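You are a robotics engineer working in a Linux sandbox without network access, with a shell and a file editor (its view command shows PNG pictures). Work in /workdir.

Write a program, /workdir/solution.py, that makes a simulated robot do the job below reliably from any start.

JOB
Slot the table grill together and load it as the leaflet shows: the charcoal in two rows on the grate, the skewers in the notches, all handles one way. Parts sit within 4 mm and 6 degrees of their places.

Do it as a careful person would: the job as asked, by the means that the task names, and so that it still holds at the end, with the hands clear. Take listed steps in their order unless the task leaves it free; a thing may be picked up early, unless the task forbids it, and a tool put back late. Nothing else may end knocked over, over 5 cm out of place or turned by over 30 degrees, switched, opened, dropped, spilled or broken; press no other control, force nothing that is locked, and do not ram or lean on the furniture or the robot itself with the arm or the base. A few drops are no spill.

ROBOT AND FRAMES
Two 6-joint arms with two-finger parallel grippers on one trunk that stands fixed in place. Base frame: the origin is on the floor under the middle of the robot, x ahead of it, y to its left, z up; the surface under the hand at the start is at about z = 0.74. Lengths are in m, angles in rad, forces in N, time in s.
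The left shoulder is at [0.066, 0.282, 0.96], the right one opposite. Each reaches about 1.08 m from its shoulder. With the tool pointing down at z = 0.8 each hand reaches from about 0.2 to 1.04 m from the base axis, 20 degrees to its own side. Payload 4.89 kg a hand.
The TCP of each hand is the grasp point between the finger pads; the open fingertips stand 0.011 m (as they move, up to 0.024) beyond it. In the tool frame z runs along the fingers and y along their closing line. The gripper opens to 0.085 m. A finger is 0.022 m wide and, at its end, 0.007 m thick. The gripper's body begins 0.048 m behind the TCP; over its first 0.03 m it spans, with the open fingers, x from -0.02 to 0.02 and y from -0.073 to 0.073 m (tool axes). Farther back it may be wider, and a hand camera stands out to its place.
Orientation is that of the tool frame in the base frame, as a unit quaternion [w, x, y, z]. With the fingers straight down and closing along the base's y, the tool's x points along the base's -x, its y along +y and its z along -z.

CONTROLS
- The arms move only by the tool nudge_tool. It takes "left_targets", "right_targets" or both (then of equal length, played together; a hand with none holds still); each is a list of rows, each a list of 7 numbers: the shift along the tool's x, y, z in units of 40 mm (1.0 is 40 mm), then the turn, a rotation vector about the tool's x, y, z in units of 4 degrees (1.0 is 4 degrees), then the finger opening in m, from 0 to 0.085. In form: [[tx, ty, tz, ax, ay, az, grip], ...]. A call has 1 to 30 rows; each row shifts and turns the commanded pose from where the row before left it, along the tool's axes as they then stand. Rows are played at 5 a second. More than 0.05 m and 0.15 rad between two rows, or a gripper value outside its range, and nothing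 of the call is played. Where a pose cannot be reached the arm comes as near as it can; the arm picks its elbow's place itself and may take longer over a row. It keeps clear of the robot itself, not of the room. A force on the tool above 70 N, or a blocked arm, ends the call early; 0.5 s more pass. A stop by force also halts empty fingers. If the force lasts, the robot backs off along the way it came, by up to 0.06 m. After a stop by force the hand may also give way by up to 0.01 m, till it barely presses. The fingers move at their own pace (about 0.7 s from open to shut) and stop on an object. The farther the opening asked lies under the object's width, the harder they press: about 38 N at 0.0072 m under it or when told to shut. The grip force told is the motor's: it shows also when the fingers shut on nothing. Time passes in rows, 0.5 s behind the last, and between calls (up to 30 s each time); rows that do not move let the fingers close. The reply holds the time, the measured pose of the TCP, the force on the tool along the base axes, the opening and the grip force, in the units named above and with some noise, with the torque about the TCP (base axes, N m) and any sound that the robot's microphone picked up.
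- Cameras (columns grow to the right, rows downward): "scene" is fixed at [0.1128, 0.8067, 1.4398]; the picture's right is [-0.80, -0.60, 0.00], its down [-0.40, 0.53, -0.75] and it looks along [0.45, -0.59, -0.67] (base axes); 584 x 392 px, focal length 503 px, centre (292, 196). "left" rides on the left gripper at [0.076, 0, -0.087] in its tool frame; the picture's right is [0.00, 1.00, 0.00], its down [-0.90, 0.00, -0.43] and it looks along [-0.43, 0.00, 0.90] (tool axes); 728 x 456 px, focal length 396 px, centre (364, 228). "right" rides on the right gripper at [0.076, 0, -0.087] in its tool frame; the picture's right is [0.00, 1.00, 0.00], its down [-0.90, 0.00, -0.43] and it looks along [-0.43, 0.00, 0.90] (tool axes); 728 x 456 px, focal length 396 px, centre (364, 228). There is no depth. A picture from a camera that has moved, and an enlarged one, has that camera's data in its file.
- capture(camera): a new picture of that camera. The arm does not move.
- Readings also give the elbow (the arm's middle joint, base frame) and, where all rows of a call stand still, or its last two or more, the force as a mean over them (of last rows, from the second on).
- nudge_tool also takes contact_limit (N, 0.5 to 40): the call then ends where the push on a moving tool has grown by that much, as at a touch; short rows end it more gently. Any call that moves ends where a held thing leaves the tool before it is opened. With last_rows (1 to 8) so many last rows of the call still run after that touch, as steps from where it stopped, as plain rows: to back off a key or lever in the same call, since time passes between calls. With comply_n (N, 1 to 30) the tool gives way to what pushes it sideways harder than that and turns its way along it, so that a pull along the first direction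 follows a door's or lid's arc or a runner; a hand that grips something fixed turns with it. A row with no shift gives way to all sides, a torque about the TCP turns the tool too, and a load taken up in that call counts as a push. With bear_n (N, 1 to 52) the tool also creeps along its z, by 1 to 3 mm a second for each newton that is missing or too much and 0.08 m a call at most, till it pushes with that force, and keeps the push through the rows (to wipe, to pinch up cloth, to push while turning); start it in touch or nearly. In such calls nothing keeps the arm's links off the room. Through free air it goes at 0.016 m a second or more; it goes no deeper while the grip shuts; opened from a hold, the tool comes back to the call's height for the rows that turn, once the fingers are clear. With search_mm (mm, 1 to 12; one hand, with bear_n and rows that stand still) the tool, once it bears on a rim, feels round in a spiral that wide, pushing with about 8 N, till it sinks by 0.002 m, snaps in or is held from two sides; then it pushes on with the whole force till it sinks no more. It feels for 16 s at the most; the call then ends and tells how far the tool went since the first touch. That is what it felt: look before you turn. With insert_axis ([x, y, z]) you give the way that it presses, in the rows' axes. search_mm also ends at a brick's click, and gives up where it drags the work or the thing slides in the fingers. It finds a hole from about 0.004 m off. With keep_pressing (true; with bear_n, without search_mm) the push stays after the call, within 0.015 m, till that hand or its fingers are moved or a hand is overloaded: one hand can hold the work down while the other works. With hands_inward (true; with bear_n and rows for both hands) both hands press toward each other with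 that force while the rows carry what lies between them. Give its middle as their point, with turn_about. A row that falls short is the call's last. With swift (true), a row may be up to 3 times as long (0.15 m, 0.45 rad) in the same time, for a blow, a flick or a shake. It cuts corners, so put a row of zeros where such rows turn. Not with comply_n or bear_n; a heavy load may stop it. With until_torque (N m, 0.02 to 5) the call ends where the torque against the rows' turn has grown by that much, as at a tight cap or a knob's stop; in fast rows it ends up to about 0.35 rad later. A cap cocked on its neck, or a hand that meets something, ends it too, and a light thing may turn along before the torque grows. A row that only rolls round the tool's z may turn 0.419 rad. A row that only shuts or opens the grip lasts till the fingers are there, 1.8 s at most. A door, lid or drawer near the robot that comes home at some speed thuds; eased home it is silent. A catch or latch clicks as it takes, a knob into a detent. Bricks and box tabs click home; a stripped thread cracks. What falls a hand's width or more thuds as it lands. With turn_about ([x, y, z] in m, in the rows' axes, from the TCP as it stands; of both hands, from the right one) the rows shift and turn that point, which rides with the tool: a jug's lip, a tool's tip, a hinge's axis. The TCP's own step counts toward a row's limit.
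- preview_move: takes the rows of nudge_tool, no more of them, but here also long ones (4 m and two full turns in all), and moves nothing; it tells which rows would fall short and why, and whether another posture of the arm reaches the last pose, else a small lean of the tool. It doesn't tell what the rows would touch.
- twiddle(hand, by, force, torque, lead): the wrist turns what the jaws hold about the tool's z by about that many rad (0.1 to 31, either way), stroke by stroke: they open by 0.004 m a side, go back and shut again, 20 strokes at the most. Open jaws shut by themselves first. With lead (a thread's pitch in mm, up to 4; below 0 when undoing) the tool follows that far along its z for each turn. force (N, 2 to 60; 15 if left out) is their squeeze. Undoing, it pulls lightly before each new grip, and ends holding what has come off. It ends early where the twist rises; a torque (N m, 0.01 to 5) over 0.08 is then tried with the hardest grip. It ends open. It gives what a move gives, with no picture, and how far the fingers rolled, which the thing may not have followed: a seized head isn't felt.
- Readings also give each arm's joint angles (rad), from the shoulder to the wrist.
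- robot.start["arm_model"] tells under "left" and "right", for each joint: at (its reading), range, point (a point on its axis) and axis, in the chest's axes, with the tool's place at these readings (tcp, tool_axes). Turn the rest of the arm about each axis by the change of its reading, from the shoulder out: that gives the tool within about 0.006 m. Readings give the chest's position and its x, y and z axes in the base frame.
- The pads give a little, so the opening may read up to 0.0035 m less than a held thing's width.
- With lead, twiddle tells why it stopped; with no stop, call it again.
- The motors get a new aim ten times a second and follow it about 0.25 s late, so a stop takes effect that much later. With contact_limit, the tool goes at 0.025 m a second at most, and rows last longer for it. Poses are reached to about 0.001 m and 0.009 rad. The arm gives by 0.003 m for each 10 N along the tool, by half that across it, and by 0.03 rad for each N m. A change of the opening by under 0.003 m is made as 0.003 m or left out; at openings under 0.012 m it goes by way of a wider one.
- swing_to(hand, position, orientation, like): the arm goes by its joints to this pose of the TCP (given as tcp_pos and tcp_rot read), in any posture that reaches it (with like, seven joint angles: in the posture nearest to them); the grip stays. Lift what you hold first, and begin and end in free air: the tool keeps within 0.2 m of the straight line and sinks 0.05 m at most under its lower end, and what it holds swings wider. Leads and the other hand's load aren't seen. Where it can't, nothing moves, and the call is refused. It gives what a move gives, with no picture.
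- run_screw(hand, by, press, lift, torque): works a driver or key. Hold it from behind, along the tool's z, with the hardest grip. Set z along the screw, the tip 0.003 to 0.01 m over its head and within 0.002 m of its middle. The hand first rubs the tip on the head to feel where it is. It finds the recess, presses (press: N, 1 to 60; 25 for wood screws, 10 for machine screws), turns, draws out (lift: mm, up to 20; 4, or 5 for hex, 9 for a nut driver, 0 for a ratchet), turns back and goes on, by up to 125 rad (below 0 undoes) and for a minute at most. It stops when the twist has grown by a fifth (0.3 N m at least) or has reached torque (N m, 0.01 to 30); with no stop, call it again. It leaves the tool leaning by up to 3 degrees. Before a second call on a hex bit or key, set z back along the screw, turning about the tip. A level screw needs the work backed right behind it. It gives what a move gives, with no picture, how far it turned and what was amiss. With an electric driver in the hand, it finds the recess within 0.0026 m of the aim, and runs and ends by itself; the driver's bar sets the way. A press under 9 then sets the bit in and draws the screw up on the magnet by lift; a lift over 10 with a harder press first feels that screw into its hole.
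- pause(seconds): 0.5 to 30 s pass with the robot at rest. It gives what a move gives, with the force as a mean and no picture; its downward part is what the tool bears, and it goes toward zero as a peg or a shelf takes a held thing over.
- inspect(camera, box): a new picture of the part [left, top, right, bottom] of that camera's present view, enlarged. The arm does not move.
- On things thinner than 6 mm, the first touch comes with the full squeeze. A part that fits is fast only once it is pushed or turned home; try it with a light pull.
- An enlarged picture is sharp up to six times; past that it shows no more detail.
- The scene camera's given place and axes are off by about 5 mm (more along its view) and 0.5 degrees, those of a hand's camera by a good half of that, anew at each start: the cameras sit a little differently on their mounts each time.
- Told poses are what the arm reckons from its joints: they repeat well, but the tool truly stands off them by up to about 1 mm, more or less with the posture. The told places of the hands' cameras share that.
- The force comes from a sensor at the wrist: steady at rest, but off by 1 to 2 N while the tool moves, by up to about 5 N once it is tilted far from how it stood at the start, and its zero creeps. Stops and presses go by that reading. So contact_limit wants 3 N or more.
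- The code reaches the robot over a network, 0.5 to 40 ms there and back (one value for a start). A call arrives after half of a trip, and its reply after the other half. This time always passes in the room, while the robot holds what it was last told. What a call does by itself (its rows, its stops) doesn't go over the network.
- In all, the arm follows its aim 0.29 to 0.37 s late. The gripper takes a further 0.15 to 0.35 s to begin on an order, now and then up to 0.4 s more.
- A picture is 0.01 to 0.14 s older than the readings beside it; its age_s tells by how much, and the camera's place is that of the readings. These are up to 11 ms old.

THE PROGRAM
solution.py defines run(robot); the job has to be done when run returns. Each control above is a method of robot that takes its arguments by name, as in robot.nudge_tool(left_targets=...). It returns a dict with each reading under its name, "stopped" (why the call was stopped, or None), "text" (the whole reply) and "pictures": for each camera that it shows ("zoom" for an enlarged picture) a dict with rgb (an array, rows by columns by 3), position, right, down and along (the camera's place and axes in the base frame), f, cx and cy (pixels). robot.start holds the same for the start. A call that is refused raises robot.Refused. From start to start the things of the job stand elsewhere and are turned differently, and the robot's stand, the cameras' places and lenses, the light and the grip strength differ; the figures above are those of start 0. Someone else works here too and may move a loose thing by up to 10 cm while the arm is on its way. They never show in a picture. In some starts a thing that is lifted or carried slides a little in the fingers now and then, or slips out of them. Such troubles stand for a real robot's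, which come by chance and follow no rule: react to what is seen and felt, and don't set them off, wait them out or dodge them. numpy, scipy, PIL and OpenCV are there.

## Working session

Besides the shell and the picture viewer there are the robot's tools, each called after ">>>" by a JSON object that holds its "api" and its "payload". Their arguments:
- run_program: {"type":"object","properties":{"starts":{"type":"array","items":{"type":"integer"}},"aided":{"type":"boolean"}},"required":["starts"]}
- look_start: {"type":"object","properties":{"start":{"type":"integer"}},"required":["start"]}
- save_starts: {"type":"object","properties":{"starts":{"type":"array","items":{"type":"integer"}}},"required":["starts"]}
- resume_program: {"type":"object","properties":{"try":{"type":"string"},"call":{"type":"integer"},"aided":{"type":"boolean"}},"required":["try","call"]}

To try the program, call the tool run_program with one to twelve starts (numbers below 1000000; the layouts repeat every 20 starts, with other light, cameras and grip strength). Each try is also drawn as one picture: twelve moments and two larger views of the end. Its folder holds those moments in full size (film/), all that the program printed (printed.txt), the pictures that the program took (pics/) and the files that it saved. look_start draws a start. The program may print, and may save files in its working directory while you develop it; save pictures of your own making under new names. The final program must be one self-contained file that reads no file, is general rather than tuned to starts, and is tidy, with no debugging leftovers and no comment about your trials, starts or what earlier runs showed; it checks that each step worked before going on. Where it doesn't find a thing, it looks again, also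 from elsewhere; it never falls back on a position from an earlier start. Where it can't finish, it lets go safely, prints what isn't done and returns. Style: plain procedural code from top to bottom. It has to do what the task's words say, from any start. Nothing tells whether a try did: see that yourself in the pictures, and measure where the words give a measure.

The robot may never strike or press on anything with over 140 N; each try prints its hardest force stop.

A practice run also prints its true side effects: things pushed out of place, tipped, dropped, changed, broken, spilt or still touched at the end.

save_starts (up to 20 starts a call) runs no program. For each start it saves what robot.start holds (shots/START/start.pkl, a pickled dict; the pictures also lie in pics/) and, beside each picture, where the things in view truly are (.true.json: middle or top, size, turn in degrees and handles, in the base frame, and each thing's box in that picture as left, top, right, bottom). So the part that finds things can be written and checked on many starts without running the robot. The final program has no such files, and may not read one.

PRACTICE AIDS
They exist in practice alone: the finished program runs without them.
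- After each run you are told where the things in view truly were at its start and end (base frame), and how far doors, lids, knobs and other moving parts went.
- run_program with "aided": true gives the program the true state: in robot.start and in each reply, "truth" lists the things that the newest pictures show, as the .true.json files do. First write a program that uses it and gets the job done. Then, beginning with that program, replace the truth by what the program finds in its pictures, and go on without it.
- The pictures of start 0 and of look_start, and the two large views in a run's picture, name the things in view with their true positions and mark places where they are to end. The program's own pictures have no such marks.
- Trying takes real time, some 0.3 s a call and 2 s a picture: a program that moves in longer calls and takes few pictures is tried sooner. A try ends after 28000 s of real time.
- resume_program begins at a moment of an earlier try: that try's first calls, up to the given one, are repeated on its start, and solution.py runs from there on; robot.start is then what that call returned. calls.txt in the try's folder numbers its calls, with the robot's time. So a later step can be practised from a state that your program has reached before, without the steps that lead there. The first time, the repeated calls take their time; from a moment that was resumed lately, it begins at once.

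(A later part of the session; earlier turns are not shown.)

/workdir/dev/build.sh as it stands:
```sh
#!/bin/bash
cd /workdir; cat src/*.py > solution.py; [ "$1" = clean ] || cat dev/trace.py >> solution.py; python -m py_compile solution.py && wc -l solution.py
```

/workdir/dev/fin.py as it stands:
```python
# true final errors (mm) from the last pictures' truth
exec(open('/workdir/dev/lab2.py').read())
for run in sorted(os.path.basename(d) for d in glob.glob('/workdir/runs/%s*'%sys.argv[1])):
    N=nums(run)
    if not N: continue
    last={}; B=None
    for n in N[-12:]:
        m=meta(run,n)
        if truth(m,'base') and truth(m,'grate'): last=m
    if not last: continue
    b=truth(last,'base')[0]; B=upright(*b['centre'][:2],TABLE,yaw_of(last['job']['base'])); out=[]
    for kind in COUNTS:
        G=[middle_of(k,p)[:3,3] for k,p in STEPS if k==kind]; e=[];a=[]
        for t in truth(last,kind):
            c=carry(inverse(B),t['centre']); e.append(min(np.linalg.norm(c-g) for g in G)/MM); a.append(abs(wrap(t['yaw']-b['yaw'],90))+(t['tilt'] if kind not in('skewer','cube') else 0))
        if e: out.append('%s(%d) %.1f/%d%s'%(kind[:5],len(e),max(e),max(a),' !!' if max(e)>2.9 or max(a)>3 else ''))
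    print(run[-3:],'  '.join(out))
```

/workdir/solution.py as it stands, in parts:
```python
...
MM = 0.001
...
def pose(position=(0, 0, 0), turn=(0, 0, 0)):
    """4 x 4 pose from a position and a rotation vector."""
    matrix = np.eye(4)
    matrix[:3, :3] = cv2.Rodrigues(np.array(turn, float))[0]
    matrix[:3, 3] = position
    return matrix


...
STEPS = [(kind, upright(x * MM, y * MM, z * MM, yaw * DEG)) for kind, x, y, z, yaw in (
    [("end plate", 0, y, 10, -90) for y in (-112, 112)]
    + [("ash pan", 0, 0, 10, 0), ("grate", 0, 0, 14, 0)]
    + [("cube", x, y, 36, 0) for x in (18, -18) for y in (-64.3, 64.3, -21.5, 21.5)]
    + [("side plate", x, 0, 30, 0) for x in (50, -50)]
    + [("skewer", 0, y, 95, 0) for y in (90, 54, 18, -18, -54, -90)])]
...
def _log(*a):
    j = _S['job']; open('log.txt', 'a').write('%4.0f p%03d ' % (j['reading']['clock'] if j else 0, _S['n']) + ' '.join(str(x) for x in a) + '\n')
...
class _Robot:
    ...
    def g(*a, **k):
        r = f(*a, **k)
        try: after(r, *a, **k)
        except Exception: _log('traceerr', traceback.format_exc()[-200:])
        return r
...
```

```bash
cd /workdir && python dev/fin.py 031; for s in 416 411 405 436; do echo == $s; awk '/look left ash pan|look right ash pan/{on=1} /look (left|right) cube/{on=0} on' runs/031_start$s/log.txt | grep -v "  hold \[" | cut -c1-130; grep -E "LOST|NOT SEATED|AUDIT|LAID|TEXT" runs/031_start$s/log.txt | cut -c1-100; done
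```

```text
405 end p(2) 1.5/0  ash p(1) 1.0/0  grate(1) 1.4/0  cube(8) 1.6/1  side (2) 1.4/0  skewe(1) 1.7/0
411 end p(2) 1.6/0  ash p(1) 1.4/0  grate(1) 1.0/0  cube(8) 1.6/1  side (2) 0.8/0  skewe(1) 0.8/0
416 end p(2) 1.0/0  ash p(1) 1.0/0  grate(1) 0.0/1  cube(8) 1.6/1  side (2) 1.2/0  skewe(1) 0.3/0
436 end p(2) 0.9/0  ash p(1) 0.0/0  grate(1) 0.0/1  cube(8) 1.4/1  side (2) 0.8/0  skewe(1) 1.3/0
== 416
 184 p037   look left ash pan 0.88 [547 285 747.4 y-0.0 t0.9] err [ 0.6 -0.4 -0.6] ty-0.0 tt0
 198 p038   pick ok left cost 3.1 [506 285 779.1 y90.0 t0.9] hold [-42 -0 31.0 y90.0 t0.0] open 20 w 2.9 err [ 1.9 -1.  -0.3] ty-0
 207 p039       stop: row 6 (left hand): the force on the tool changed  [564.6 -28.1 781.7] [ 0.1 -0.6 -1.5] lim 5
 210 p039     release at [-0 -0 10.7 y-0.0 t0.1] [ 0.1 -0.6 -1.5]
 219 p041 seated ash pan 0.80 [-0.7  1.6  0.7] [0.2 0.2 0.2] err [-0.5  0.8  0.7] ty0.2 tt0
 223 p042   look left grate 0.90 [445 285 747.1 y-0.1 t0.5] err [ 0.3 -0.1 -0.9] ty-0.1 tt0
 240 p043   pick ok left cost 10.6 [444 285 774.6 y89.9 t0.5] hold [-0 -0 27.5 y90.0 t0.0] open 85 w 71.9 err [-0.3 -0.1 -0.1] ty-
 251 p044     release at [-0 0 19.4 y-0.2 t0.2] [ 0.3  0.  -3.2]
 260 p046 seated grate 0.81 [-0.  -0.1 -0.3] [ 0.1 -0.3  0.3] err [ 0.2  0.2 -0.3] ty-0.5 tt0
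== 411
 184 p037   look left ash pan 0.84 [697 285 746.9 y-0.2 t0.9] err [-0.3 -0.2 -1.1] ty-0.2 tt0
 199 p038   pick ok left cost 3.1 [738 285 777.3 y89.8 t0.9] hold [-42 0 31.0 y-90.0 t0.0] open 20 w 3.0 err [-0.2 -0.  -0.8] ty-0
 214 p039     release at [0 -0 9.2 y0.2 t0.3] [ 0.5 -0.4  0.1]
 224 p041 seated ash pan 0.82 [-0.5 -0.6 -0.6] [-0.4  0.3 -0. ] err [-0.6  0.1 -0.6] ty-0.6 tt0
 228 p042   look left grate 0.78 [594 285 746.5 y-0.3 t1.0] err [-0.4  0.1 -1.5] ty-0.3 tt0
 244 p043   pick ok left cost 10.6 [594 285 774.0 y89.7 t1.0] hold [0 0 27.5 y-90.0 t0.0] open 85 w 72.2 err [-1.   0.2 -0.2] ty-0
 260 p044     release at [0 0 18.3 y-0.1 t0.2] [ 0.1 -0.4 -2.9]
 270 p046 seated grate 0.59 [-0.3 -0.1 -0.5] [-0.4 -0.  -0.1] err [-0.2 -0.5 -0.5] ty-0.7 tt0
== 405
 178 p037   look left ash pan 0.87 [697 385 747.3 y0.0 t0.2] err [-0.3  0.1 -0.7] ty0.0 tt0
 192 p038   pick ok left cost 3.1 [738 385 778.5 y90.0 t0.2] hold [-42 0 31.0 y-90.0 t0.0] open 20 w 2.8 err [-0.3  0.  -0.3] ty0.
 207 p039     release at [1 -0 10.0 y-0.0 t0.2] [ 0.2 -0.7 -0.3]
 216 p041 seated ash pan 0.80 [ 1.3  0.8 -0.2] [ 0.  -0.6  0. ] err [ 0.8 -0.6 -0.2] ty0.0 tt0
 220 p042   look left grate 0.86 [594 385 747.1 y-0.1 t0.2] err [-0.   0.  -0.9] ty-0.1 tt0
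 237 p043   pick ok left cost 10.6 [594 385 774.6 y89.9 t0.2] hold [0 0 27.5 y-90.0 t0.0] open 85 w 71.6 err [ 0.4  0.1 -0.9] ty0.
 252 p044     release at [0 -1 19.6 y-0.2 t0.0] [-0.2 -0.1 -3.1]
 261 p046 seated grate 0.76 [-0.4 -0.6 -0.6] [-0.  -0.2 -0.2] err [ 0.1  0.  -0.6] ty-0.2 tt0
== 436
 186 p037   look left ash pan 0.84 [547 285 747.0 y0.1 t0.5] err [ 0.1  0.2 -1. ] ty0.1 tt0
 190 p038   pick FAILED left cost 3.1 [589 285 777.7 y-89.9 t0.5] hold [-42 -0 31.0 y90.0 t0.0] open 20 w 20.5 
 196 p039   look left ash pan MISSING [547 285 747.0 y0.1 t0.5]
 198 p040   look left ash pan 0.84 [532 235 746.8 y0.2 t0.6] err [ 0.1 -0.3 -1.2] ty0.2 tt0
 213 p041   pick ok left cost 3.1 [574 235 777.3 y-89.8 t0.6] hold [-42 -0 31.0 y90.0 t0.0] open 20 w 2.8 err [-0.5 -0.5 -0.9] ty0
 228 p042     release at [0 -1 9.8 y0.1 t0.2] [ 1.   0.  -1.3]
 237 p044 seated ash pan 0.74 [-1.2 -1.1  0.7] [-0.6  0.  -0.4] err [-0.9 -0.4  0.7] ty-0.2 tt0
 241 p045   look left grate 0.84 [444 285 747.0 y0.0 t0.4] err [ 0.3  0.3 -1. ] ty0.0 tt0
 258 p046   pick ok left cost 10.6 [444 285 774.5 y-90.0 t0.4] hold [-0 -0 27.5 y90.0 t0.0] open 85 w 71.5 err [ 0.1  0.3 -0.3] ty
 274 p047     release at [-0 -1 19.3 y0.1 t0.1] [ 0.4  0.7 -1.9]
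 283 p049 seated grate 0.69 [-0.1  0.  -0.7] [ 0.2 -0.1  0.4] err [ 0.2  0.5 -0.7] ty-0.4 tt0
 535 p089       TEXT ['heard: thud']
 536 p089   LOST cube [729 -14 905.6 y-29.1 t0.2] from [730 -15 739.8 y-29.1 t0.1] w 0.0
```

```bash
cd /workdir && cat > dev/inject3.py <<'E'

# ---- DEV: first hold of pan and grate is believed to be off along the part; stop after the grate
del STEPS[4:]
_pk3, _once = pick, set()
def pick(job, part, place):
    r = _pk3(job, part, place); k = part['kind']
    if r and k in ('ash pan', 'grate') and k not in _once:
        _once.add(k); g = np.random.default_rng(int(job['reading']['clock'] * 10))
        d = g.uniform(15, 45) * g.choice([-1, 1]); h = job['held']
        h['taken'] = h['pose'] = pose((d * MM, 0, 0)) @ h['taken']; _log('  INJECT', k, '%.0f' % d)
    return r
E
dev/build.sh && cat dev/inject3.py >> solution.py
```

```text
1386 solution.py
```

>>> {"api": "run_program", "payload": {"starts": [441,445,447,450], "aided": true}}

```text
start 441: the program ran to its end; ended at 404 s after 208 calls; force stops 0; side effects: none; picture: runs/032_start441/film.png
truly, at the start (base frame, m): grill base middle [0.609, -0.013, 0.753], turned -92.0 degrees; green end plate middle [0.648, 0.285, 0.794], turned -90.0 degrees; notched side plate middle [0.716, 0.285, 0.789], turned -90.0 degrees; green end plate middle [0.614, 0.285, 0.794], turned -90.0 degrees; notched side plate middle [0.682, 0.285, 0.789], turned -90.0 degrees; ash pan middle [0.547, 0.285, 0.758], turned -90.0 degrees; fire grate middle [0.444, 0.285, 0.771], turned -90.0 degrees; charcoal cube middle [0.373, -0.024, 0.752], turned -37.0 degrees; charcoal cube middle [0.424, 0.008, 0.756], turned -88.0 degrees; charcoal cube middle [0.424, -0.048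, 0.756], turned -92.0 degrees; charcoal cube middle [0.389, -0.232, 0.752], turned 149.0 degrees; charcoal cube middle [0.422, 0.08, 0.756], turned -163.0 degrees; charcoal cube middle [0.474, 0.008, 0.756], turned -93.0 degrees; charcoal cube middle [0.474, -0.048, 0.756], turned -86.0 degrees; charcoal cube middle [0.474, -0.104, 0.756], turned -90.0 degrees; beef skewer middle [0.566, -0.215, 0.76], turned -90.0 degrees
truly, at the end (base frame, m): grill base middle [0.609, -0.013, 0.753], turned -92.0 degrees; green end plate middle [0.612, 0.099, 0.793], turned 178.0 degrees; notched side plate middle [0.716, 0.285, 0.789], turned -90.0 degrees; green end plate middle [0.604, -0.126, 0.793], turned 178.0 degrees; notched side plate middle [0.682, 0.285, 0.789], turned -90.0 degrees; ash pan middle [0.609, -0.013, 0.76], turned 88.0 degrees; fire grate middle [0.609, -0.013, 0.777], turned -92.0 degrees; charcoal cube middle [0.373, -0.024, 0.752], turned -37.0 degrees; charcoal cube middle [0.424, 0.008, 0.756], turned -88.0 degrees; charcoal cube middle [0.424, -0.048, 0.756], turned -92.0 degrees; charcoal cube middle [0.389, -0.232, 0.752], turned 149.0 degrees; charcoal cube middle [0.422, 0.08, 0.756], turned -163.0 degrees; charcoal cube middle [0.474, 0.008, 0.756], turned -93.0 degrees; charcoal cube middle [0.474, -0.048, 0.756], turned -86.0 degrees; charcoal cube middle [0.474, -0.104, 0.756], turned -90.0 degrees; beef skewer middle [0.566, -0.215, 0.76], turned -90.0 degrees
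The grill is put together and loaded.

start 445: the program ran to its end; ended at 322 s after 203 calls; force stops 0; side effects: none; picture: runs/032_start445/film.png
truly, at the start (base frame, m): grill base middle [0.765, 0.086, 0.753], turned -88.0 degrees; green end plate middle [0.798, 0.385, 0.794], turned -90.0 degrees; notched side plate middle [0.866, 0.385, 0.789], turned -90.0 degrees; green end plate middle [0.764, 0.385, 0.794], turned -90.0 degrees; notched side plate middle [0.832, 0.385, 0.789], turned -90.0 degrees; ash pan middle [0.697, 0.385, 0.758], turned -90.0 degrees; fire grate middle [0.594, 0.385, 0.771], turned -90.0 degrees; charcoal cube middle [0.569, -0.012, 0.756], turned 37.0 degrees; charcoal cube middle [0.576, 0.108, 0.756], turned -89.0 degrees; charcoal cube middle [0.575, 0.052, 0.756], turned -93.0 degrees; charcoal cube middle [0.525, 0.111, 0.752], turned -46.0 degrees; charcoal cube middle [0.527, 0.216, 0.752], turned 93.0 degrees; charcoal cube middle [0.626, 0.108, 0.756], turned -94.0 degrees; charcoal cube middle [0.625, 0.052, 0.756], turned -87.0 degrees; charcoal cube middle [0.625, -0.004, 0.756], turned -91.0 degrees; beef skewer middle [0.725, -0.115, 0.76], turned -93.0 degrees
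truly, at the end (base frame, m): grill base middle [0.765, 0.086, 0.753], turned -88.0 degrees; green end plate middle [0.76, 0.199, 0.793], turned 2.0 degrees; notched side plate middle [0.866, 0.385, 0.789], turned -90.0 degrees; green end plate middle [0.768, -0.026, 0.793], turned 2.0 degrees; notched side plate middle [0.832, 0.385, 0.789], turned -90.0 degrees; ash pan middle [0.668, 0.381, 0.78], turned -91.0 degrees; fire grate middle [0.592, 0.385, 0.771], turned -91.0 degrees; charcoal cube middle [0.569, -0.012, 0.756], turned 37.0 degrees; charcoal cube middle [0.576, 0.108, 0.756], turned -89.0 degrees; charcoal cube middle [0.575, 0.052, 0.756], turned -93.0 degrees; charcoal cube middle [0.525, 0.111, 0.752], turned -46.0 degrees; charcoal cube middle [0.527, 0.216, 0.752], turned 93.0 degrees; charcoal cube middle [0.626, 0.108, 0.756], turned -94.0 degrees; charcoal cube middle [0.625, 0.052, 0.756], turned -87.0 degrees; charcoal cube middle [0.625, -0.004, 0.756], turned -91.0 degrees; beef skewer middle [0.725, -0.115, 0.76], turned -93.0 degrees
Stopped: no loose ash pan is to be seen. Not in place: 1 x ash pan, 1 x grate

start 447: the program ran to its end; ended at 370 s after 184 calls; force stops 0; side effects: none; picture: runs/032_start447/film.png
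truly, at the start (base frame, m): grill base middle [0.722, -0.021, 0.753], turned -98.0 degrees; green end plate middle [0.748, 0.285, 0.794], turned -90.0 degrees; notched side plate middle [0.816, 0.285, 0.789], turned -90.0 degrees; green end plate middle [0.714, 0.285, 0.794], turned -90.0 degrees; notched side plate middle [0.782, 0.285, 0.789], turned -90.0 degrees; ash pan middle [0.647, 0.285, 0.758], turned -90.0 degrees; fire grate middle [0.544, 0.285, 0.771], turned -90.0 degrees; charcoal cube middle [0.488, -0.259, 0.752], turned -71.0 degrees; charcoal cube middle [0.524, 0.008, 0.756], turned -88.0 degrees; charcoal cube middle [0.524, -0.048, 0.756], turned -92.0 degrees; charcoal cube middle [0.571, 0.076, 0.756], turned 84.0 degrees; charcoal cube middle [0.567, -0.09, 0.756], turned 115.0 degrees; charcoal cube middle [0.574, 0.008, 0.756], turned -93.0 degrees; charcoal cube middle [0.574, -0.048, 0.756], turned -86.0 degrees; charcoal cube middle [0.478, -0.019, 0.752], turned 161.0 degrees; beef skewer middle [0.666, -0.215, 0.76], turned -90.0 degrees
truly, at the end (base frame, m): grill base middle [0.722, -0.021, 0.753], turned -98.0 degrees; green end plate middle [0.707, -0.132, 0.792], turned -8.0 degrees; notched side plate middle [0.816, 0.285, 0.789], turned -90.0 degrees; green end plate middle [0.736, 0.088, 0.793], turned -8.0 degrees; notched side plate middle [0.782, 0.285, 0.789], turned -90.0 degrees; ash pan middle [0.721, -0.021, 0.76], turned 82.0 degrees; fire grate middle [0.723, -0.01, 0.783], turned 83.0 degrees; charcoal cube middle [0.488, -0.259, 0.752], turned -71.0 degrees; charcoal cube middle [0.571, 0.076, 0.756], turned 84.0 degrees; charcoal cube middle [0.567, -0.09, 0.756], turned 115.0 degrees; beef skewer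 middle [0.666, -0.215, 0.76], turned -90.0 degrees; beef skewer middle [0.666, -0.259, 0.76], turned -90.0 degrees; beef skewer middle [0.666, -0.303, 0.76], turned -90.0 degrees; beef skewer middle [0.666, -0.347, 0.76], turned -90.0 degrees; beef skewer middle [0.666, -0.391, 0.76], turned -90.0 degrees; beef skewer middle [0.632, -0.557, 0.752], turned -77.0 degrees
The grill is put together and loaded.

start 450: the program ran to its end; ended at 394 s after 194 calls; force stops 0; side effects: none; picture: runs/032_start450/film.png
truly, at the start (base frame, m): grill base middle [0.659, -0.02, 0.753], turned -90.0 degrees; green end plate middle [0.698, 0.285, 0.794], turned -90.0 degrees; notched side plate middle [0.766, 0.285, 0.789], turned -90.0 degrees; green end plate middle [0.664, 0.285, 0.794], turned -90.0 degrees; notched side plate middle [0.732, 0.285, 0.789], turned -90.0 degrees; ash pan middle [0.597, 0.285, 0.758], turned -90.0 degrees; fire grate middle [0.494, 0.285, 0.771], turned -90.0 degrees; charcoal cube middle [0.419, -0.155, 0.752], turned -106.0 degrees; charcoal cube middle [0.469, 0.002, 0.756], turned -76.0 degrees; charcoal cube middle [0.48, -0.052, 0.756], turned -80.0 degrees; charcoal cube middle [0.442, -0.26, 0.752], turned -72.0 degrees; charcoal cube middle [0.556, 0.112, 0.752], turned 161.0 degrees; charcoal cube middle [0.518, 0.013, 0.756], turned -81.0 degrees; charcoal cube middle [0.529, -0.042, 0.756], turned -74.0 degrees; charcoal cube middle [0.773, 0.071, 0.752], turned -158.0 degrees; beef skewer middle [0.624, -0.218, 0.76], turned -88.0 degrees
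truly, at the end (base frame, m): grill base middle [0.659, -0.02, 0.753], turned -90.0 degrees; green end plate middle [0.658, -0.132, 0.792], turned -180.0 degrees; notched side plate middle [0.766, 0.285, 0.789], turned -90.0 degrees; green end plate middle [0.658, 0.092, 0.792], turned -180.0 degrees; notched side plate middle [0.732, 0.285, 0.789], turned -90.0 degrees; ash pan middle [0.659, -0.02, 0.76], turned -90.0 degrees; fire grate middle [0.659, -0.019, 0.777], turned -89.0 degrees; charcoal cube middle [0.419, -0.155, 0.752], turned -106.0 degrees; charcoal cube middle [0.469, 0.002, 0.756], turned -76.0 degrees; charcoal cube middle [0.48, -0.052, 0.756], turned -80.0 degrees; charcoal cube middle [0.442, -0.26, 0.752], turned -72.0 degrees; charcoal cube middle [0.556, 0.112, 0.752], turned 161.0 degrees; charcoal cube middle [0.518, 0.013, 0.756], turned -81.0 degrees; charcoal cube middle [0.529, -0.042, 0.756], turned -74.0 degrees; charcoal cube middle [0.773, 0.071, 0.752], turned -158.0 degrees; beef skewer middle [0.624, -0.218, 0.76], turned -88.0 degrees
The grill is put together and loaded.
```

```bash
cd /workdir && for s in 441 445 447 450; do echo == $s; awk '/INJECT/{on=1} on' runs/032_start$s/log.txt | grep -v -E "  hold \[|look left|pick ok|END" | sed 's/(left hand): //; s/the force on the tool changed/F/' | cut -c1-110; done
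```

```text
== 441
 190 p038   INJECT ash pan 25
 193 p038       stop: row 8 F  [568.4  14.8 846.7] [-0.2 -0.7 -1.4] lim 5
 202 p038     release at [-72 270 9.4 y2.0 t0.9] [-0.1 -0.7  1.1]
 205 p038   LAID BACK
 211 p040 NOT SEATED ash pan nothing there
 219 p042   pick FAILED left cost 3.1 [588 273 778.1 y-90.4 t0.5] hold [-42 -0 31.0 y90.0 t0.0] open 20 w 19.6
 253 p045     release at [-0 -0 9.7 y-0.1 t0.2] [-0.4 -0.2 -0.8]
 262 p047 seated ash pan 0.75 [-0.6 -0.2 -0.6] [-0.1 -0.2  0.3] err [-0.9  0.7 -0.6] ty0.1 tt0
 281 p049   INJECT grate -35
 289 p050       stop: row 3 F  [607.5 -46.5 811.5] [-0.7 -0.2 -1.6] lim 6
 296 p051       stop: row 3 F  [607.5 -46.7 811.7] [-0.5 -1.2 -1.4] lim 6
 304 p052       stop: row 3 F  [607.3 -47.1 811.6] [-0.3 -0.8 -2.5] lim 6
 311 p052       stop: row 12 F [443.3 285.7 777. ] [-0.3 -1.3 -2.7] lim 6
 314 p052     release at [-178 326 9.6 y2.1 t0.6] [-0.3 -1.3 -2.7]
 317 p052   LAID BACK
 324 p054 NOT SEATED grate nothing there
 334 p056   pick FAILED left cost 10.6 [443 317 775.3 y89.9 t0.5] hold [-0 -0 27.5 y90.0 t0.0] open 85 w 85.1 
 346 p058   pick FAILED left cost 10.6 [443 307 776.1 y89.8 t0.4] hold [-0 -0 27.5 y90.0 t0.0] open 85 w 85.1 
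 358 p060   pick FAILED left cost 10.6 [443 296 776.2 y89.7 t0.8] hold [-0 -0 27.5 y90.0 t0.0] open 85 w 85.1 
 390 p063     release at [-0 0 19.4 y0.0 t0.4] [-0.1 -1.3 -2.1]
 399 p065 seated grate 0.64 [-0.2  0.2 -0.6] [ 0.1 -0.1 -0. ] err [-0.5  1.  -0.6] ty-0.2 tt0
== 445
== 447
 200 p038   INJECT ash pan -36
 207 p038       stop: row 4 F  [675.8 -50.5 863.7] [-0.1  0.5 -1.5] lim 5
 220 p038     release at [-110 258 9.3 y-172.4 t0.8] [-1.5  1.5  4.2]
 224 p038   LAID BACK
 230 p040 NOT SEATED ash pan nothing there
 265 p044     release at [-0 -0 8.7 y-0.0 t0.2] [-0.2  0.2 -0.8]
 274 p046 seated ash pan 0.87 [-1.  -0.3 -0.7] [0.2 0.5 0.1] err [-0.2 -0.1 -0.7] ty0.5 tt0
 294 p048   INJECT grate -26
 298 p048       stop: row 12 F [718.2 -47.  832.9] [ 0.   0.6 -2.9] lim 6
 306 p048       stop: row 10 F [544.2 284.9 789. ] [ 0.   0.7 -3.3] lim 6
 309 p048     release at [-220 306 20.9 y7.6 t0.5] [ 0.   0.7 -3.3]
 312 p048   LAID BACK
 318 p050 NOT SEATED grate nothing there
 354 p053       stop: row 6 F  [721.5 -21.2 789.9] [-0.1  0.1 -0.4] lim 6
 356 p053     release at [0 -0 22.2 y0.1 t0.1] [-0.1  0.1 -0.4]
 365 p055 seated grate 0.61 [0.9 1.7 1.1] [ 1.1 -1.7 -0.9] err [-0.  -9.2 -4.9] ty-1.3 tt4
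== 450
 198 p038   INJECT ash pan -39
 206 p038       stop: row 3 F  [618.5 -59.5 864.6] [ 0.5  0.3 -2.2] lim 5
 219 p038     release at [-62 265 9.4 y179.6 t0.5] [ 0.9 -0.3  2.4]
 222 p038   LAID BACK
 228 p040 NOT SEATED ash pan nothing there
 259 p044     release at [1 -0 9.5 y0.1 t0.3] [ 0.5  1.6 -0.8]
 269 p046 seated ash pan 0.83 [ 0.4 -0.1 -0.6] [-0.2  0.1  0.2] err [ 1.2 -0.7 -0.6] ty0.1 tt0
 289 p048   INJECT grate 35
 293 p048       stop: row 14 F [659.5  14.3 823.3] [ 0.   0.4 -2.9] lim 6
 301 p048       stop: row 6 F  [494.9 284.9 799.5] [ 0.1  0.4 -3.5] lim 6
 303 p048     release at [-166 270 32.3 y-0.1 t0.6] [ 0.1  0.4 -3.5]
 306 p048   LAID BACK
 312 p050 NOT SEATED grate nothing there
 323 p052   pick FAILED left cost 10.6 [485 261 776.8 y89.7 t0.8] hold [-0 -0 27.5 y90.0 t0.0] open 85 w 85.3 
 334 p054   pick FAILED left cost 10.6 [495 269 776.8 y89.7 t0.9] hold [-0 -0 27.5 y90.0 t0.0] open 85 w 85.3 
 346 p056   pick FAILED left cost 10.6 [494 278 777.0 y89.7 t1.0] hold [-0 -0 27.5 y90.0 t0.0] open 85 w 85.3 
 380 p059     release at [0 0 19.1 y0.0 t0.1] [ 1.   0.6 -1.4]
 389 p061 seated grate 0.75 [ 0.5  0.8 -0.3] [-0.1 -0.2  0.5] err [ 1.1 -0.7 -0.3] ty-0.6 tt0
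```

```bash
cd /workdir && ls && ls runs | tail -20 && wc -l src/*.py && cat dev/build.sh && cat runs/032_start445/log.txt | head -100
```

```text
__pycache__
dev
final_solution.py
pics
runs
shots
snap
solution.py
src
start0
tmp
029_start420
029_start421
029_start422
029_start423
030_start414
030_start415
030_start416
030_start417
030_start419
030_start435
030_start455
030_start475
031_start405
031_start411
031_start416
031_start436
032_start441
032_start445
032_start447
032_start450
   18 src/00_head.py
   56 src/10_geometry.py
  142 src/20_shapes.py
  233 src/30_fitting.py
  127 src/40_finding.py
  108 src/50_moving.py
  246 src/60_looking.py
  262 src/70_handling.py
  102 src/80_job.py
 1294 total
#!/bin/bash
cd /workdir; cat src/*.py > solution.py; [ "$1" = clean ] || cat dev/trace.py >> solution.py; python -m py_compile solution.py && wc -l solution.py
  65 p021 calibrate right True [-0.4  1.1 -4.8] [764 86 740.0 y2.0 t0.0] err [-0.5 -0.5  0. ] ty-0.0 tt0
  89 p026 calibrate left True [-1.  -0.7  8. ] [765 86 740.0 y2.1 t0.0] err [-0.1  0.4  0. ] ty0.1 tt0
  89 p026 leads {'end plate': [0.89, 0.82], 'ash pan': [0.92], 'grate': [0.81], 'cube': [0.96, 0.95, 0.94, 0.93, 0.92, 0.92, 0.9, 0.9], 'side plate': [0.76], 'skewer': [0.89, 0.87, 0.86, 0.85, 0.85, 0.83, 0.83, 0.8, 0.66]}
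 108 p027   look left end plate 0.90 [764 386 751.3 y0.1 t0.0] err [-0.   0.7 -0.2] ty0.1 tt0
 122 p028   pick ok left cost 1.6 [764 386 835.3 y-89.9 t0.0] hold [-0 -0 84.0 y90.0 t0.0] open 22 w 2.8 err [-0.1  0.6  0.2] ty0.2 tt0
 127 p029     hold [-0.3 -0.   0.2] [-0.  -0.3 -0. ] err [ 0.6  0.1 -0.2] ty0.2 tt1
 134 p029     release at [-0 -112 9.7 y-89.9 t0.2] [ 3.8  0.4 -0.4]
 141 p031 seated end plate 0.90 [-0.8  0.  -0.7] [-0.1  0.2 -0.2] err [-0.   0.4 -1.2] ty-0.1 tt0
 144 p032   look left end plate 0.89 [798 386 751.3 y0.0 t0.0] err [ 0.1  0.7 -0.2] ty0.0 tt0
 158 p033   pick ok left cost 1.6 [798 386 835.3 y-90.0 t0.0] hold [-0 -0 84.0 y90.0 t0.0] open 22 w 2.8 err [-0.1  0.6  0.4] ty0.2 tt0
 163 p034     hold [-0.7 -0.   0.2] [ 0.  -0.3 -0. ] err [0.3 0.1 0. ] ty-0.1 tt0
 171 p034     release at [-1 112 9.9 y-90.0 t0.2] [ 3.5  0.4 -2.3]
 178 p036 seated end plate 0.84 [-0.9  1.1 -0. ] [-1.7  0.1  0.1] err [-0.1  0.9 -0.5] ty0.1 tt2
 180 p037   look left ash pan 0.89 [696 385 748.1 y0.2 t0.4] err [-0.5  0.3  0.1] ty0.2 tt0
 192 p038       stop: row 3 (left hand): the held thing left the tool;  [738.4 385.6 818.7] [ 0.1 -0.8 -0.9] lim None
 193 p038   LOST ash pan [697 385 788.2 y-179.8 t0.2] from [697 385 748.2 y-179.8 t0.2] w 0.0
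 196 p038   pick FAILED left cost 3.1 [738 386 778.8 y90.2 t0.4] hold [-42 0 31.0 y-90.0 t0.0] open 20 w 20.1 
 201 p039   look left ash pan 0.86 [698 385 747.5 y-179.8 t0.3] err [ 0.4  0.1 -0.5] ty0.2 tt0
 213 p040       stop: row 8 (left hand): the held thing left the tool;  [656.6 384.2 960.1] [ 0.   0.  -0.5] lim None
 213 p040       TEXT ['heard: thud']
 215 p040   LOST ash pan [698 384 929.3 y0.4 t0.1] from [699 385 747.9 y0.3 t0.1] w 0.0
 218 p040   pick FAILED left cost 3.1 [657 385 778.7 y-89.8 t0.3] hold [-42 0 31.0 y-90.0 t0.0] open 20 w 20.1 
 222 p041   look left ash pan MISSING [698 384 748.0 y0.4 t0.0]
 229 p044   SEARCH ash pan 0 [('[665 380 748.1 y-0.6 t0.0]', 0.62)]
 231 p045   look left ash pan MISSING [665 380 748.1 y-0.6 t0.0]
 268 p061 leads {'ash pan': []}
 268 p061   SEARCH ash pan 1 []
 306 p077 leads {'ash pan': [0.58]}
 306 p077   SEARCH ash pan 2 [('[664 381 748.1 y-0.7 t0.0]', 0.58)]
 312 p078   look left ash pan MISSING [664 381 748.1 y-0.7 t0.0]
 317 p080 NOT SEATED ash pan nothing there
 322 p080 END cpu 30 mem 228
```

```bash
cd /workdir && cat src/00_head.py src/40_finding.py src/50_moving.py
```

```text
"""Slot the table grill together and load it with charcoal and skewers.

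The hand cameras survey the table and are calibrated on the grill's base. Parts are located by laying models of
their edges over the pictures. Each step of the leaflet is then: find the part, look again from close by, pick it,
measure it in the hand, lower it under a force limit, and check it in its place.
"""

import collections
import itertools
import math

import cv2
import numpy as np
from scipy.optimize import least_squares
from scipy.spatial.transform import Rotation

MM = 0.001
DEG = math.pi / 180


# ---------------------------------------------------------------- spotting parts in a picture

TABLE = 0.74
CELL = 2 * MM
GRID = np.stack(np.meshgrid(np.arange(0.2, 1.1, CELL), np.arange(-0.8, 0.8, CELL), indexing="ij"), -1)

# How a part is spotted (mm and degrees). core: half sizes and height of a patch on it; colour and width: that
# patch's colour and its least and greatest half width; foot: the height of the part's frame over the table;
# trust: the rating that counts as found; spread, near, placed: how far it is sought round a rough guess, round a
# sighting and round its place on the grill.
LOOKS = {
    "base": dict(core=(60, 90, 10), colour="dark", width=(50, 90), foot=0, trust=0.4, spread=(40, 60, 0, 0, 0, 12)),
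    "end plate": dict(core=(0, 40, 70), colour="green", width=(5, 70), foot=11.5, trust=0.55,
                      spread=(45, 25, 1, 0, 4, 15), near=(12, 12, 3, 3, 6, 5), placed=(6, 8, 9, 8, 4, 3)),
    "ash pan": dict(core=(28, 85, 4), colour="plain", foot=8, trust=0.55,
                    spread=(50, 50, 1, 0, 0, 25), near=(12, 12, 2, 1, 2, 5), placed=(8, 8, 4, 3, 4, 4)),
    "grate": dict(core=(33, 80, 22), colour="dark", width=(20, 50), foot=6, trust=0.45,
                  spread=(25, 40, 3, 0, 0, 12), near=(12, 12, 4, 3, 3, 5), placed=(8, 8, 6, 4, 6, 5)),
    "cube": dict(core=(7.5, 7.5, 23), colour="dark", width=(8, 30), foot=2, trust=0.66,
                 spread=(12, 12, 4, 0, 0, 45), near=(12, 12, 4, 0, 0, 15), placed=(8, 8, 1, 0, 0, 18)),
    "side plate": dict(core=(0, 130, 70), colour=None, foot=11.5, trust=0.58,
                       spread=(17, 20, 1, 0, 4, 4), near=(12, 12, 3, 2, 6, 4), placed=(4, 8, 14, 6, 2, 2)),
    "skewer": dict(core=(28, 4, 4), colour="red", width=(6, 20), foot=16, trust=0.45,
                   spread=(15, 6, 7, 0, 5, 8), near=(12, 12, 6, 0, 6, 6), placed=(8, 8, 8, 0, 6, 5)),
}


def colour_mask(picture, colour):
    """The pixels of this colour (None for any) in the part of the picture above the fingers."""
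    masks = derived(picture).setdefault("masks", {})
    if not masks:
        red, green, blue = np.moveaxis(cv2.GaussianBlur(picture["rgb"], (0, 0), 1.5) + 10.0, 2, 0)
        warm, yellow = np.log(red / green), np.log(green / blue)
        fingers = int(project(picture, carry(picture["gripper"][1], (0.011, 0, 0.024)))[1]) - 6
        masks[None] = np.indices(red.shape)[0] < fingers
        masks["dark"] = (red < 0.6 * np.percentile(red[:fingers], 75)) & (warm < 0.24) & (yellow - warm < 0.17)
        masks["green"] = (yellow - warm > 0.16) & (yellow - 1.5 * warm > 0.11)
        masks["plain"] = cv2.morphologyEx(np.log(red + 15), cv2.MORPH_GRADIENT, np.ones((5, 5))) < 0.12
        masks["red"] = (warm > 0.33) & (warm - yellow > 0.2)
        masks["wood"] = yellow > 0.2
    return np.uint8(masks[colour] & masks[None])


def colour_at(picture, colour, points):
    """For a table of points: 1 where the point is in view and has this colour, else 0."""
    return cv2.remap(colour_mask(picture, colour), project(picture, points).astype(np.float32), None, cv2.INTER_NEAREST)


def grid_at(height):
    """Points all over the table, this many mm above it."""
    return np.concatenate([GRID, np.full_like(GRID[..., :1], TABLE + height * MM)], -1)


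def core_share(picture, kind, place, colour):
    """How much of a part's core is in view and has this colour."""
    half_x, half_y, height = LOOKS[kind]["core"]
    steps = np.linspace(-1, 1, 8)
    core = np.array([[(x * half_x, y * half_y, height) for x in steps] for y in steps])
    return min(1.0, colour_at(picture, colour, carry(place, core * MM)).mean() / 0.9)


def patches(picture, look):
    """Middles and headings of the patches that have a part's colour and width, seen from above."""
    top = colour_at(picture, look["colour"], grid_at(look["foot"] + look["core"][2] - 4))
    top = cv2.morphologyEx(top, cv2.MORPH_CLOSE, np.ones((3, 3)))
    least, most = np.array(look["width"]) * MM / CELL
    too_wide = cv2.distanceTransform(top, cv2.DIST_L2, 5) > most
    if too_wide.any():
        top[cv2.distanceTransform(np.uint8(~too_wide), cv2.DIST_L2, 5) < most + 2] = 0
    depth = cv2.distanceTransform(top, cv2.DIST_L2, 5)
    count, labels = cv2.connectedComponents(np.uint8(depth > least / 2))
    found = []
    for label in range(1, count):
        points, room = GRID[labels == label], depth[labels == label]
        while len(room) and room.max() >= least:
            middle = peak = points[room.argmax()]
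            for _ in range(3):
                near = np.linalg.norm(points - middle, axis=1) < (1.5 * max(look["core"][:2]) + 8) * MM
                middle = points[near].mean(0)
            (xx, xy), (_, yy) = (points[near] - middle).T @ (points[near] - middle)
            found.append((middle, 0.5 * math.atan2(2 * xy, xx - yy)))
            left = ~near & (np.linalg.norm(points - peak, axis=1) > least * CELL)
            points, room = points[left], room[left]
    return found


def guesses_by_colour(picture, kind):
    look = LOOKS[kind]
    return [upright(*middle, TABLE + look["foot"] * MM, yaw) for middle, heading in patches(picture, look)
            for yaw in ((heading, heading + math.pi) if kind == "skewer" else (wrap(heading + math.pi / 2, math.pi),))]


def guesses_round(centre, kind, reach_x, reach_y):
    """Guesses that cover the surroundings of a pose, out to the reaches (mm)."""
    look = LOOKS[kind]
    lines = [np.arange(-(reach // (2 * step)), reach // (2 * step) + 1) * 2 * step * MM
             for reach, step in zip((reach_x + look["spread"][0], reach_y + look["spread"][1]), look["spread"])]
    level = upright(*centre[:2, 3], TABLE + look["foot"] * MM, yaw_of(centre))
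    return [level @ pose((x, y, 0)) for x, y in itertools.product(*lines)]


def spot(picture, kind, guesses):
    """The parts of a kind that the picture shows near the guesses: dicts of kind, pose and rating."""
    found = []
    for guess in guesses:
        if core_share(picture, kind, guess, None) > 0.6:
            place, share = match([picture], SHAPES[kind], guess, LOOKS[kind]["spread"])
            rating = share * core_share(picture, kind, place, LOOKS[kind]["colour"])
            found.append(dict(kind=kind, pose=place, rating=rating))
    return [part for part in found if part["rating"] > LOOKS[kind]["trust"]]


def clash(first, second):
    """Whether two sightings of a kind are too near each other to be two things."""
    apart = abs(carry(inverse(first["pose"]), second["pose"][:3, 3])[:2]) / MM
    return (apart < np.array(LOOKS[first["kind"]]["core"][:2]) * 1.5 + (8, 8)).all()


def best_apart(parts):
    """The sightings, best first, without the weaker of any two that clash."""
    kept = []
    for part in sorted(parts, key=lambda part: -part["rating"]):
        if not any(other["kind"] == part["kind"] and clash(other, part) for other in kept):
            kept.append(part)
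    return kept


# ---------------------------------------------------------------- moving the arms
# The job is a dict: robot; reading (the last reply); opening and mount (camera correction) of each hand; hand (the
# one at work); base and rack (their poses); leads (loose parts seen); last seen (a pose for each kind); placed (kind
# and place of each step that is done); blocked (grips that met something); held (the part in the hand).

SIDES = {"left": 1, "right": -1}
PARKED = {hand: tool_down(0.40, 0.52 * side, 1.06) for hand, side in SIDES.items()}
CRUISE = 0.96
WIDE = 0.085
REACH = 0.80


def tool_of(job, hand=None):
    hand = hand or job["hand"]
    tool = pose(job["reading"][hand + "_tcp_pos"])
    tool[:3, :3] = Rotation.from_quat(np.roll(job["reading"][hand + "_tcp_rot"], -1)).as_matrix()
    return tool


def arm_plane(hand, tool):
    """Heading of the plane that the arm bends in, and how far the arm is stretched."""
    x, y, z = carry(tool, (0, 0, -0.242)) - (0.06, 0.42 * SIDES[hand], 0.96)
    radius = math.sqrt(max(x * x + y * y - 0.134 ** 2, 0.01))
    return math.atan2(y, x) + SIDES[hand] * math.atan2(0.134, radius), math.hypot(radius - 0.1, z)


def reachable(hand, tool):
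    heading, stretch = arm_plane(hand, tool)
    return stretch < REACH and abs(wrap(yaw_of(tool) - heading)) < 2.9 and SIDES[hand] * tool[1, 3] > -0.25


def leaned_in(hand, tool, point=None):
    """The tool pose, leaned toward the shoulder about a point (or the TCP) till the arm reaches it."""
    point = tool[:3, 3] if point is None else np.asarray(point)
    heading = arm_plane(hand, tool)[0]
    for lean in np.arange(0, 36, 3) * DEG:
        leaned = pose(point, (lean * math.sin(heading), -lean * math.cos(heading), 0)) @ pose(-point) @ tool
        if arm_plane(hand, leaned)[1] < REACH:
            break
    return leaned


def rows_between(hand, start, goal, step):
    """Rows along a straight line; the wrist turns the way round that keeps it within its range."""
    first, last = (arm_plane(hand, tool)[0] for tool in (start, goal))
    spin = last + wrap(yaw_of(goal) - last) - first - wrap(yaw_of(start) - first)
    tilt = turn_of(inverse(upright(0, 0, 0, spin) @ start) @ goal)
    spin, tilt = spin * (abs(spin) > 0.2 * DEG), tilt * (np.linalg.norm(tilt) > 0.25 * DEG)
    shift = (goal - start)[:3, 3]
    count = math.ceil(max(np.linalg.norm(shift) / step, (abs(spin) + np.linalg.norm(tilt)) / min(0.12, 8 * step), 1))
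    rows, here = [], start
    for share in np.arange(1, count + 1) / count:
        there = upright(0, 0, 0, spin * share) @ start @ pose(turn=tilt * share)
        there[:3, 3] = start[:3, 3] + np.round(shift * share, 4)
        row = inverse(here) @ there
        rows.append([*(row[:3, 3] / 0.04).tolist(), *(turn_of(row) / (4 * DEG)).tolist()])
        here = there
    return rows, here


def move(job, goals, opening=None, step=0.035, rest=1, **options):
    """Take the working hand through the poses; tells whether nothing stopped it."""
    hand, rows, here = job["hand"], [], tool_of(job)
    if opening is not None:
        job["opening"][hand] = opening
    for goal in goals:
        more, here = rows_between(hand, here, goal, step)
        rows += more
    rows = [row + [job["opening"][hand]] for row in rows + [[0.0] * 6] * rest]
    for first in range(0, len(rows), 30):
        job["reading"] = job["robot"].nudge_tool(**{hand + "_targets": rows[first:first + 30]}, **options)
        if job["reading"]["stopped"]:
            return False
    return True


def set_opening(job, opening):
    move(job, [], opening, rest=3)


def travel(job, goal, opening=None):
    """Go to a pose, high over everything if it is not near; tells whether the hand got there."""
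    for _ in range(3):
        here, way = tool_of(job), []
        if np.linalg.norm((goal - here)[:2, 3]) > 0.02 or gap_between(here, goal)[1] > 20 * DEG:
            way = [leaned_in(job["hand"], shifted(end, (0, 0, CRUISE - end[2, 3])))
                   for end in (here, goal) if end[2, 3] < CRUISE - 0.005]
        free = move(job, way + [goal], opening, rest=2)
        distance, angle = gap_between(tool_of(job), goal)
        if distance < 0.004 and angle < 2 * DEG:
            return True
        if not free:
            return False
    return False


def park(job):
    if not (travel(job, PARKED[job["hand"]], WIDE) or travel(job, PARKED[job["hand"]])):
        raise RuntimeError(f"the {job['hand']} arm does not get out of the way")


def take_hand(job, hand):
    """Make this the working hand; the other is parked first."""
    if hand != job["hand"]:
        park(job)
        job["hand"] = hand
```

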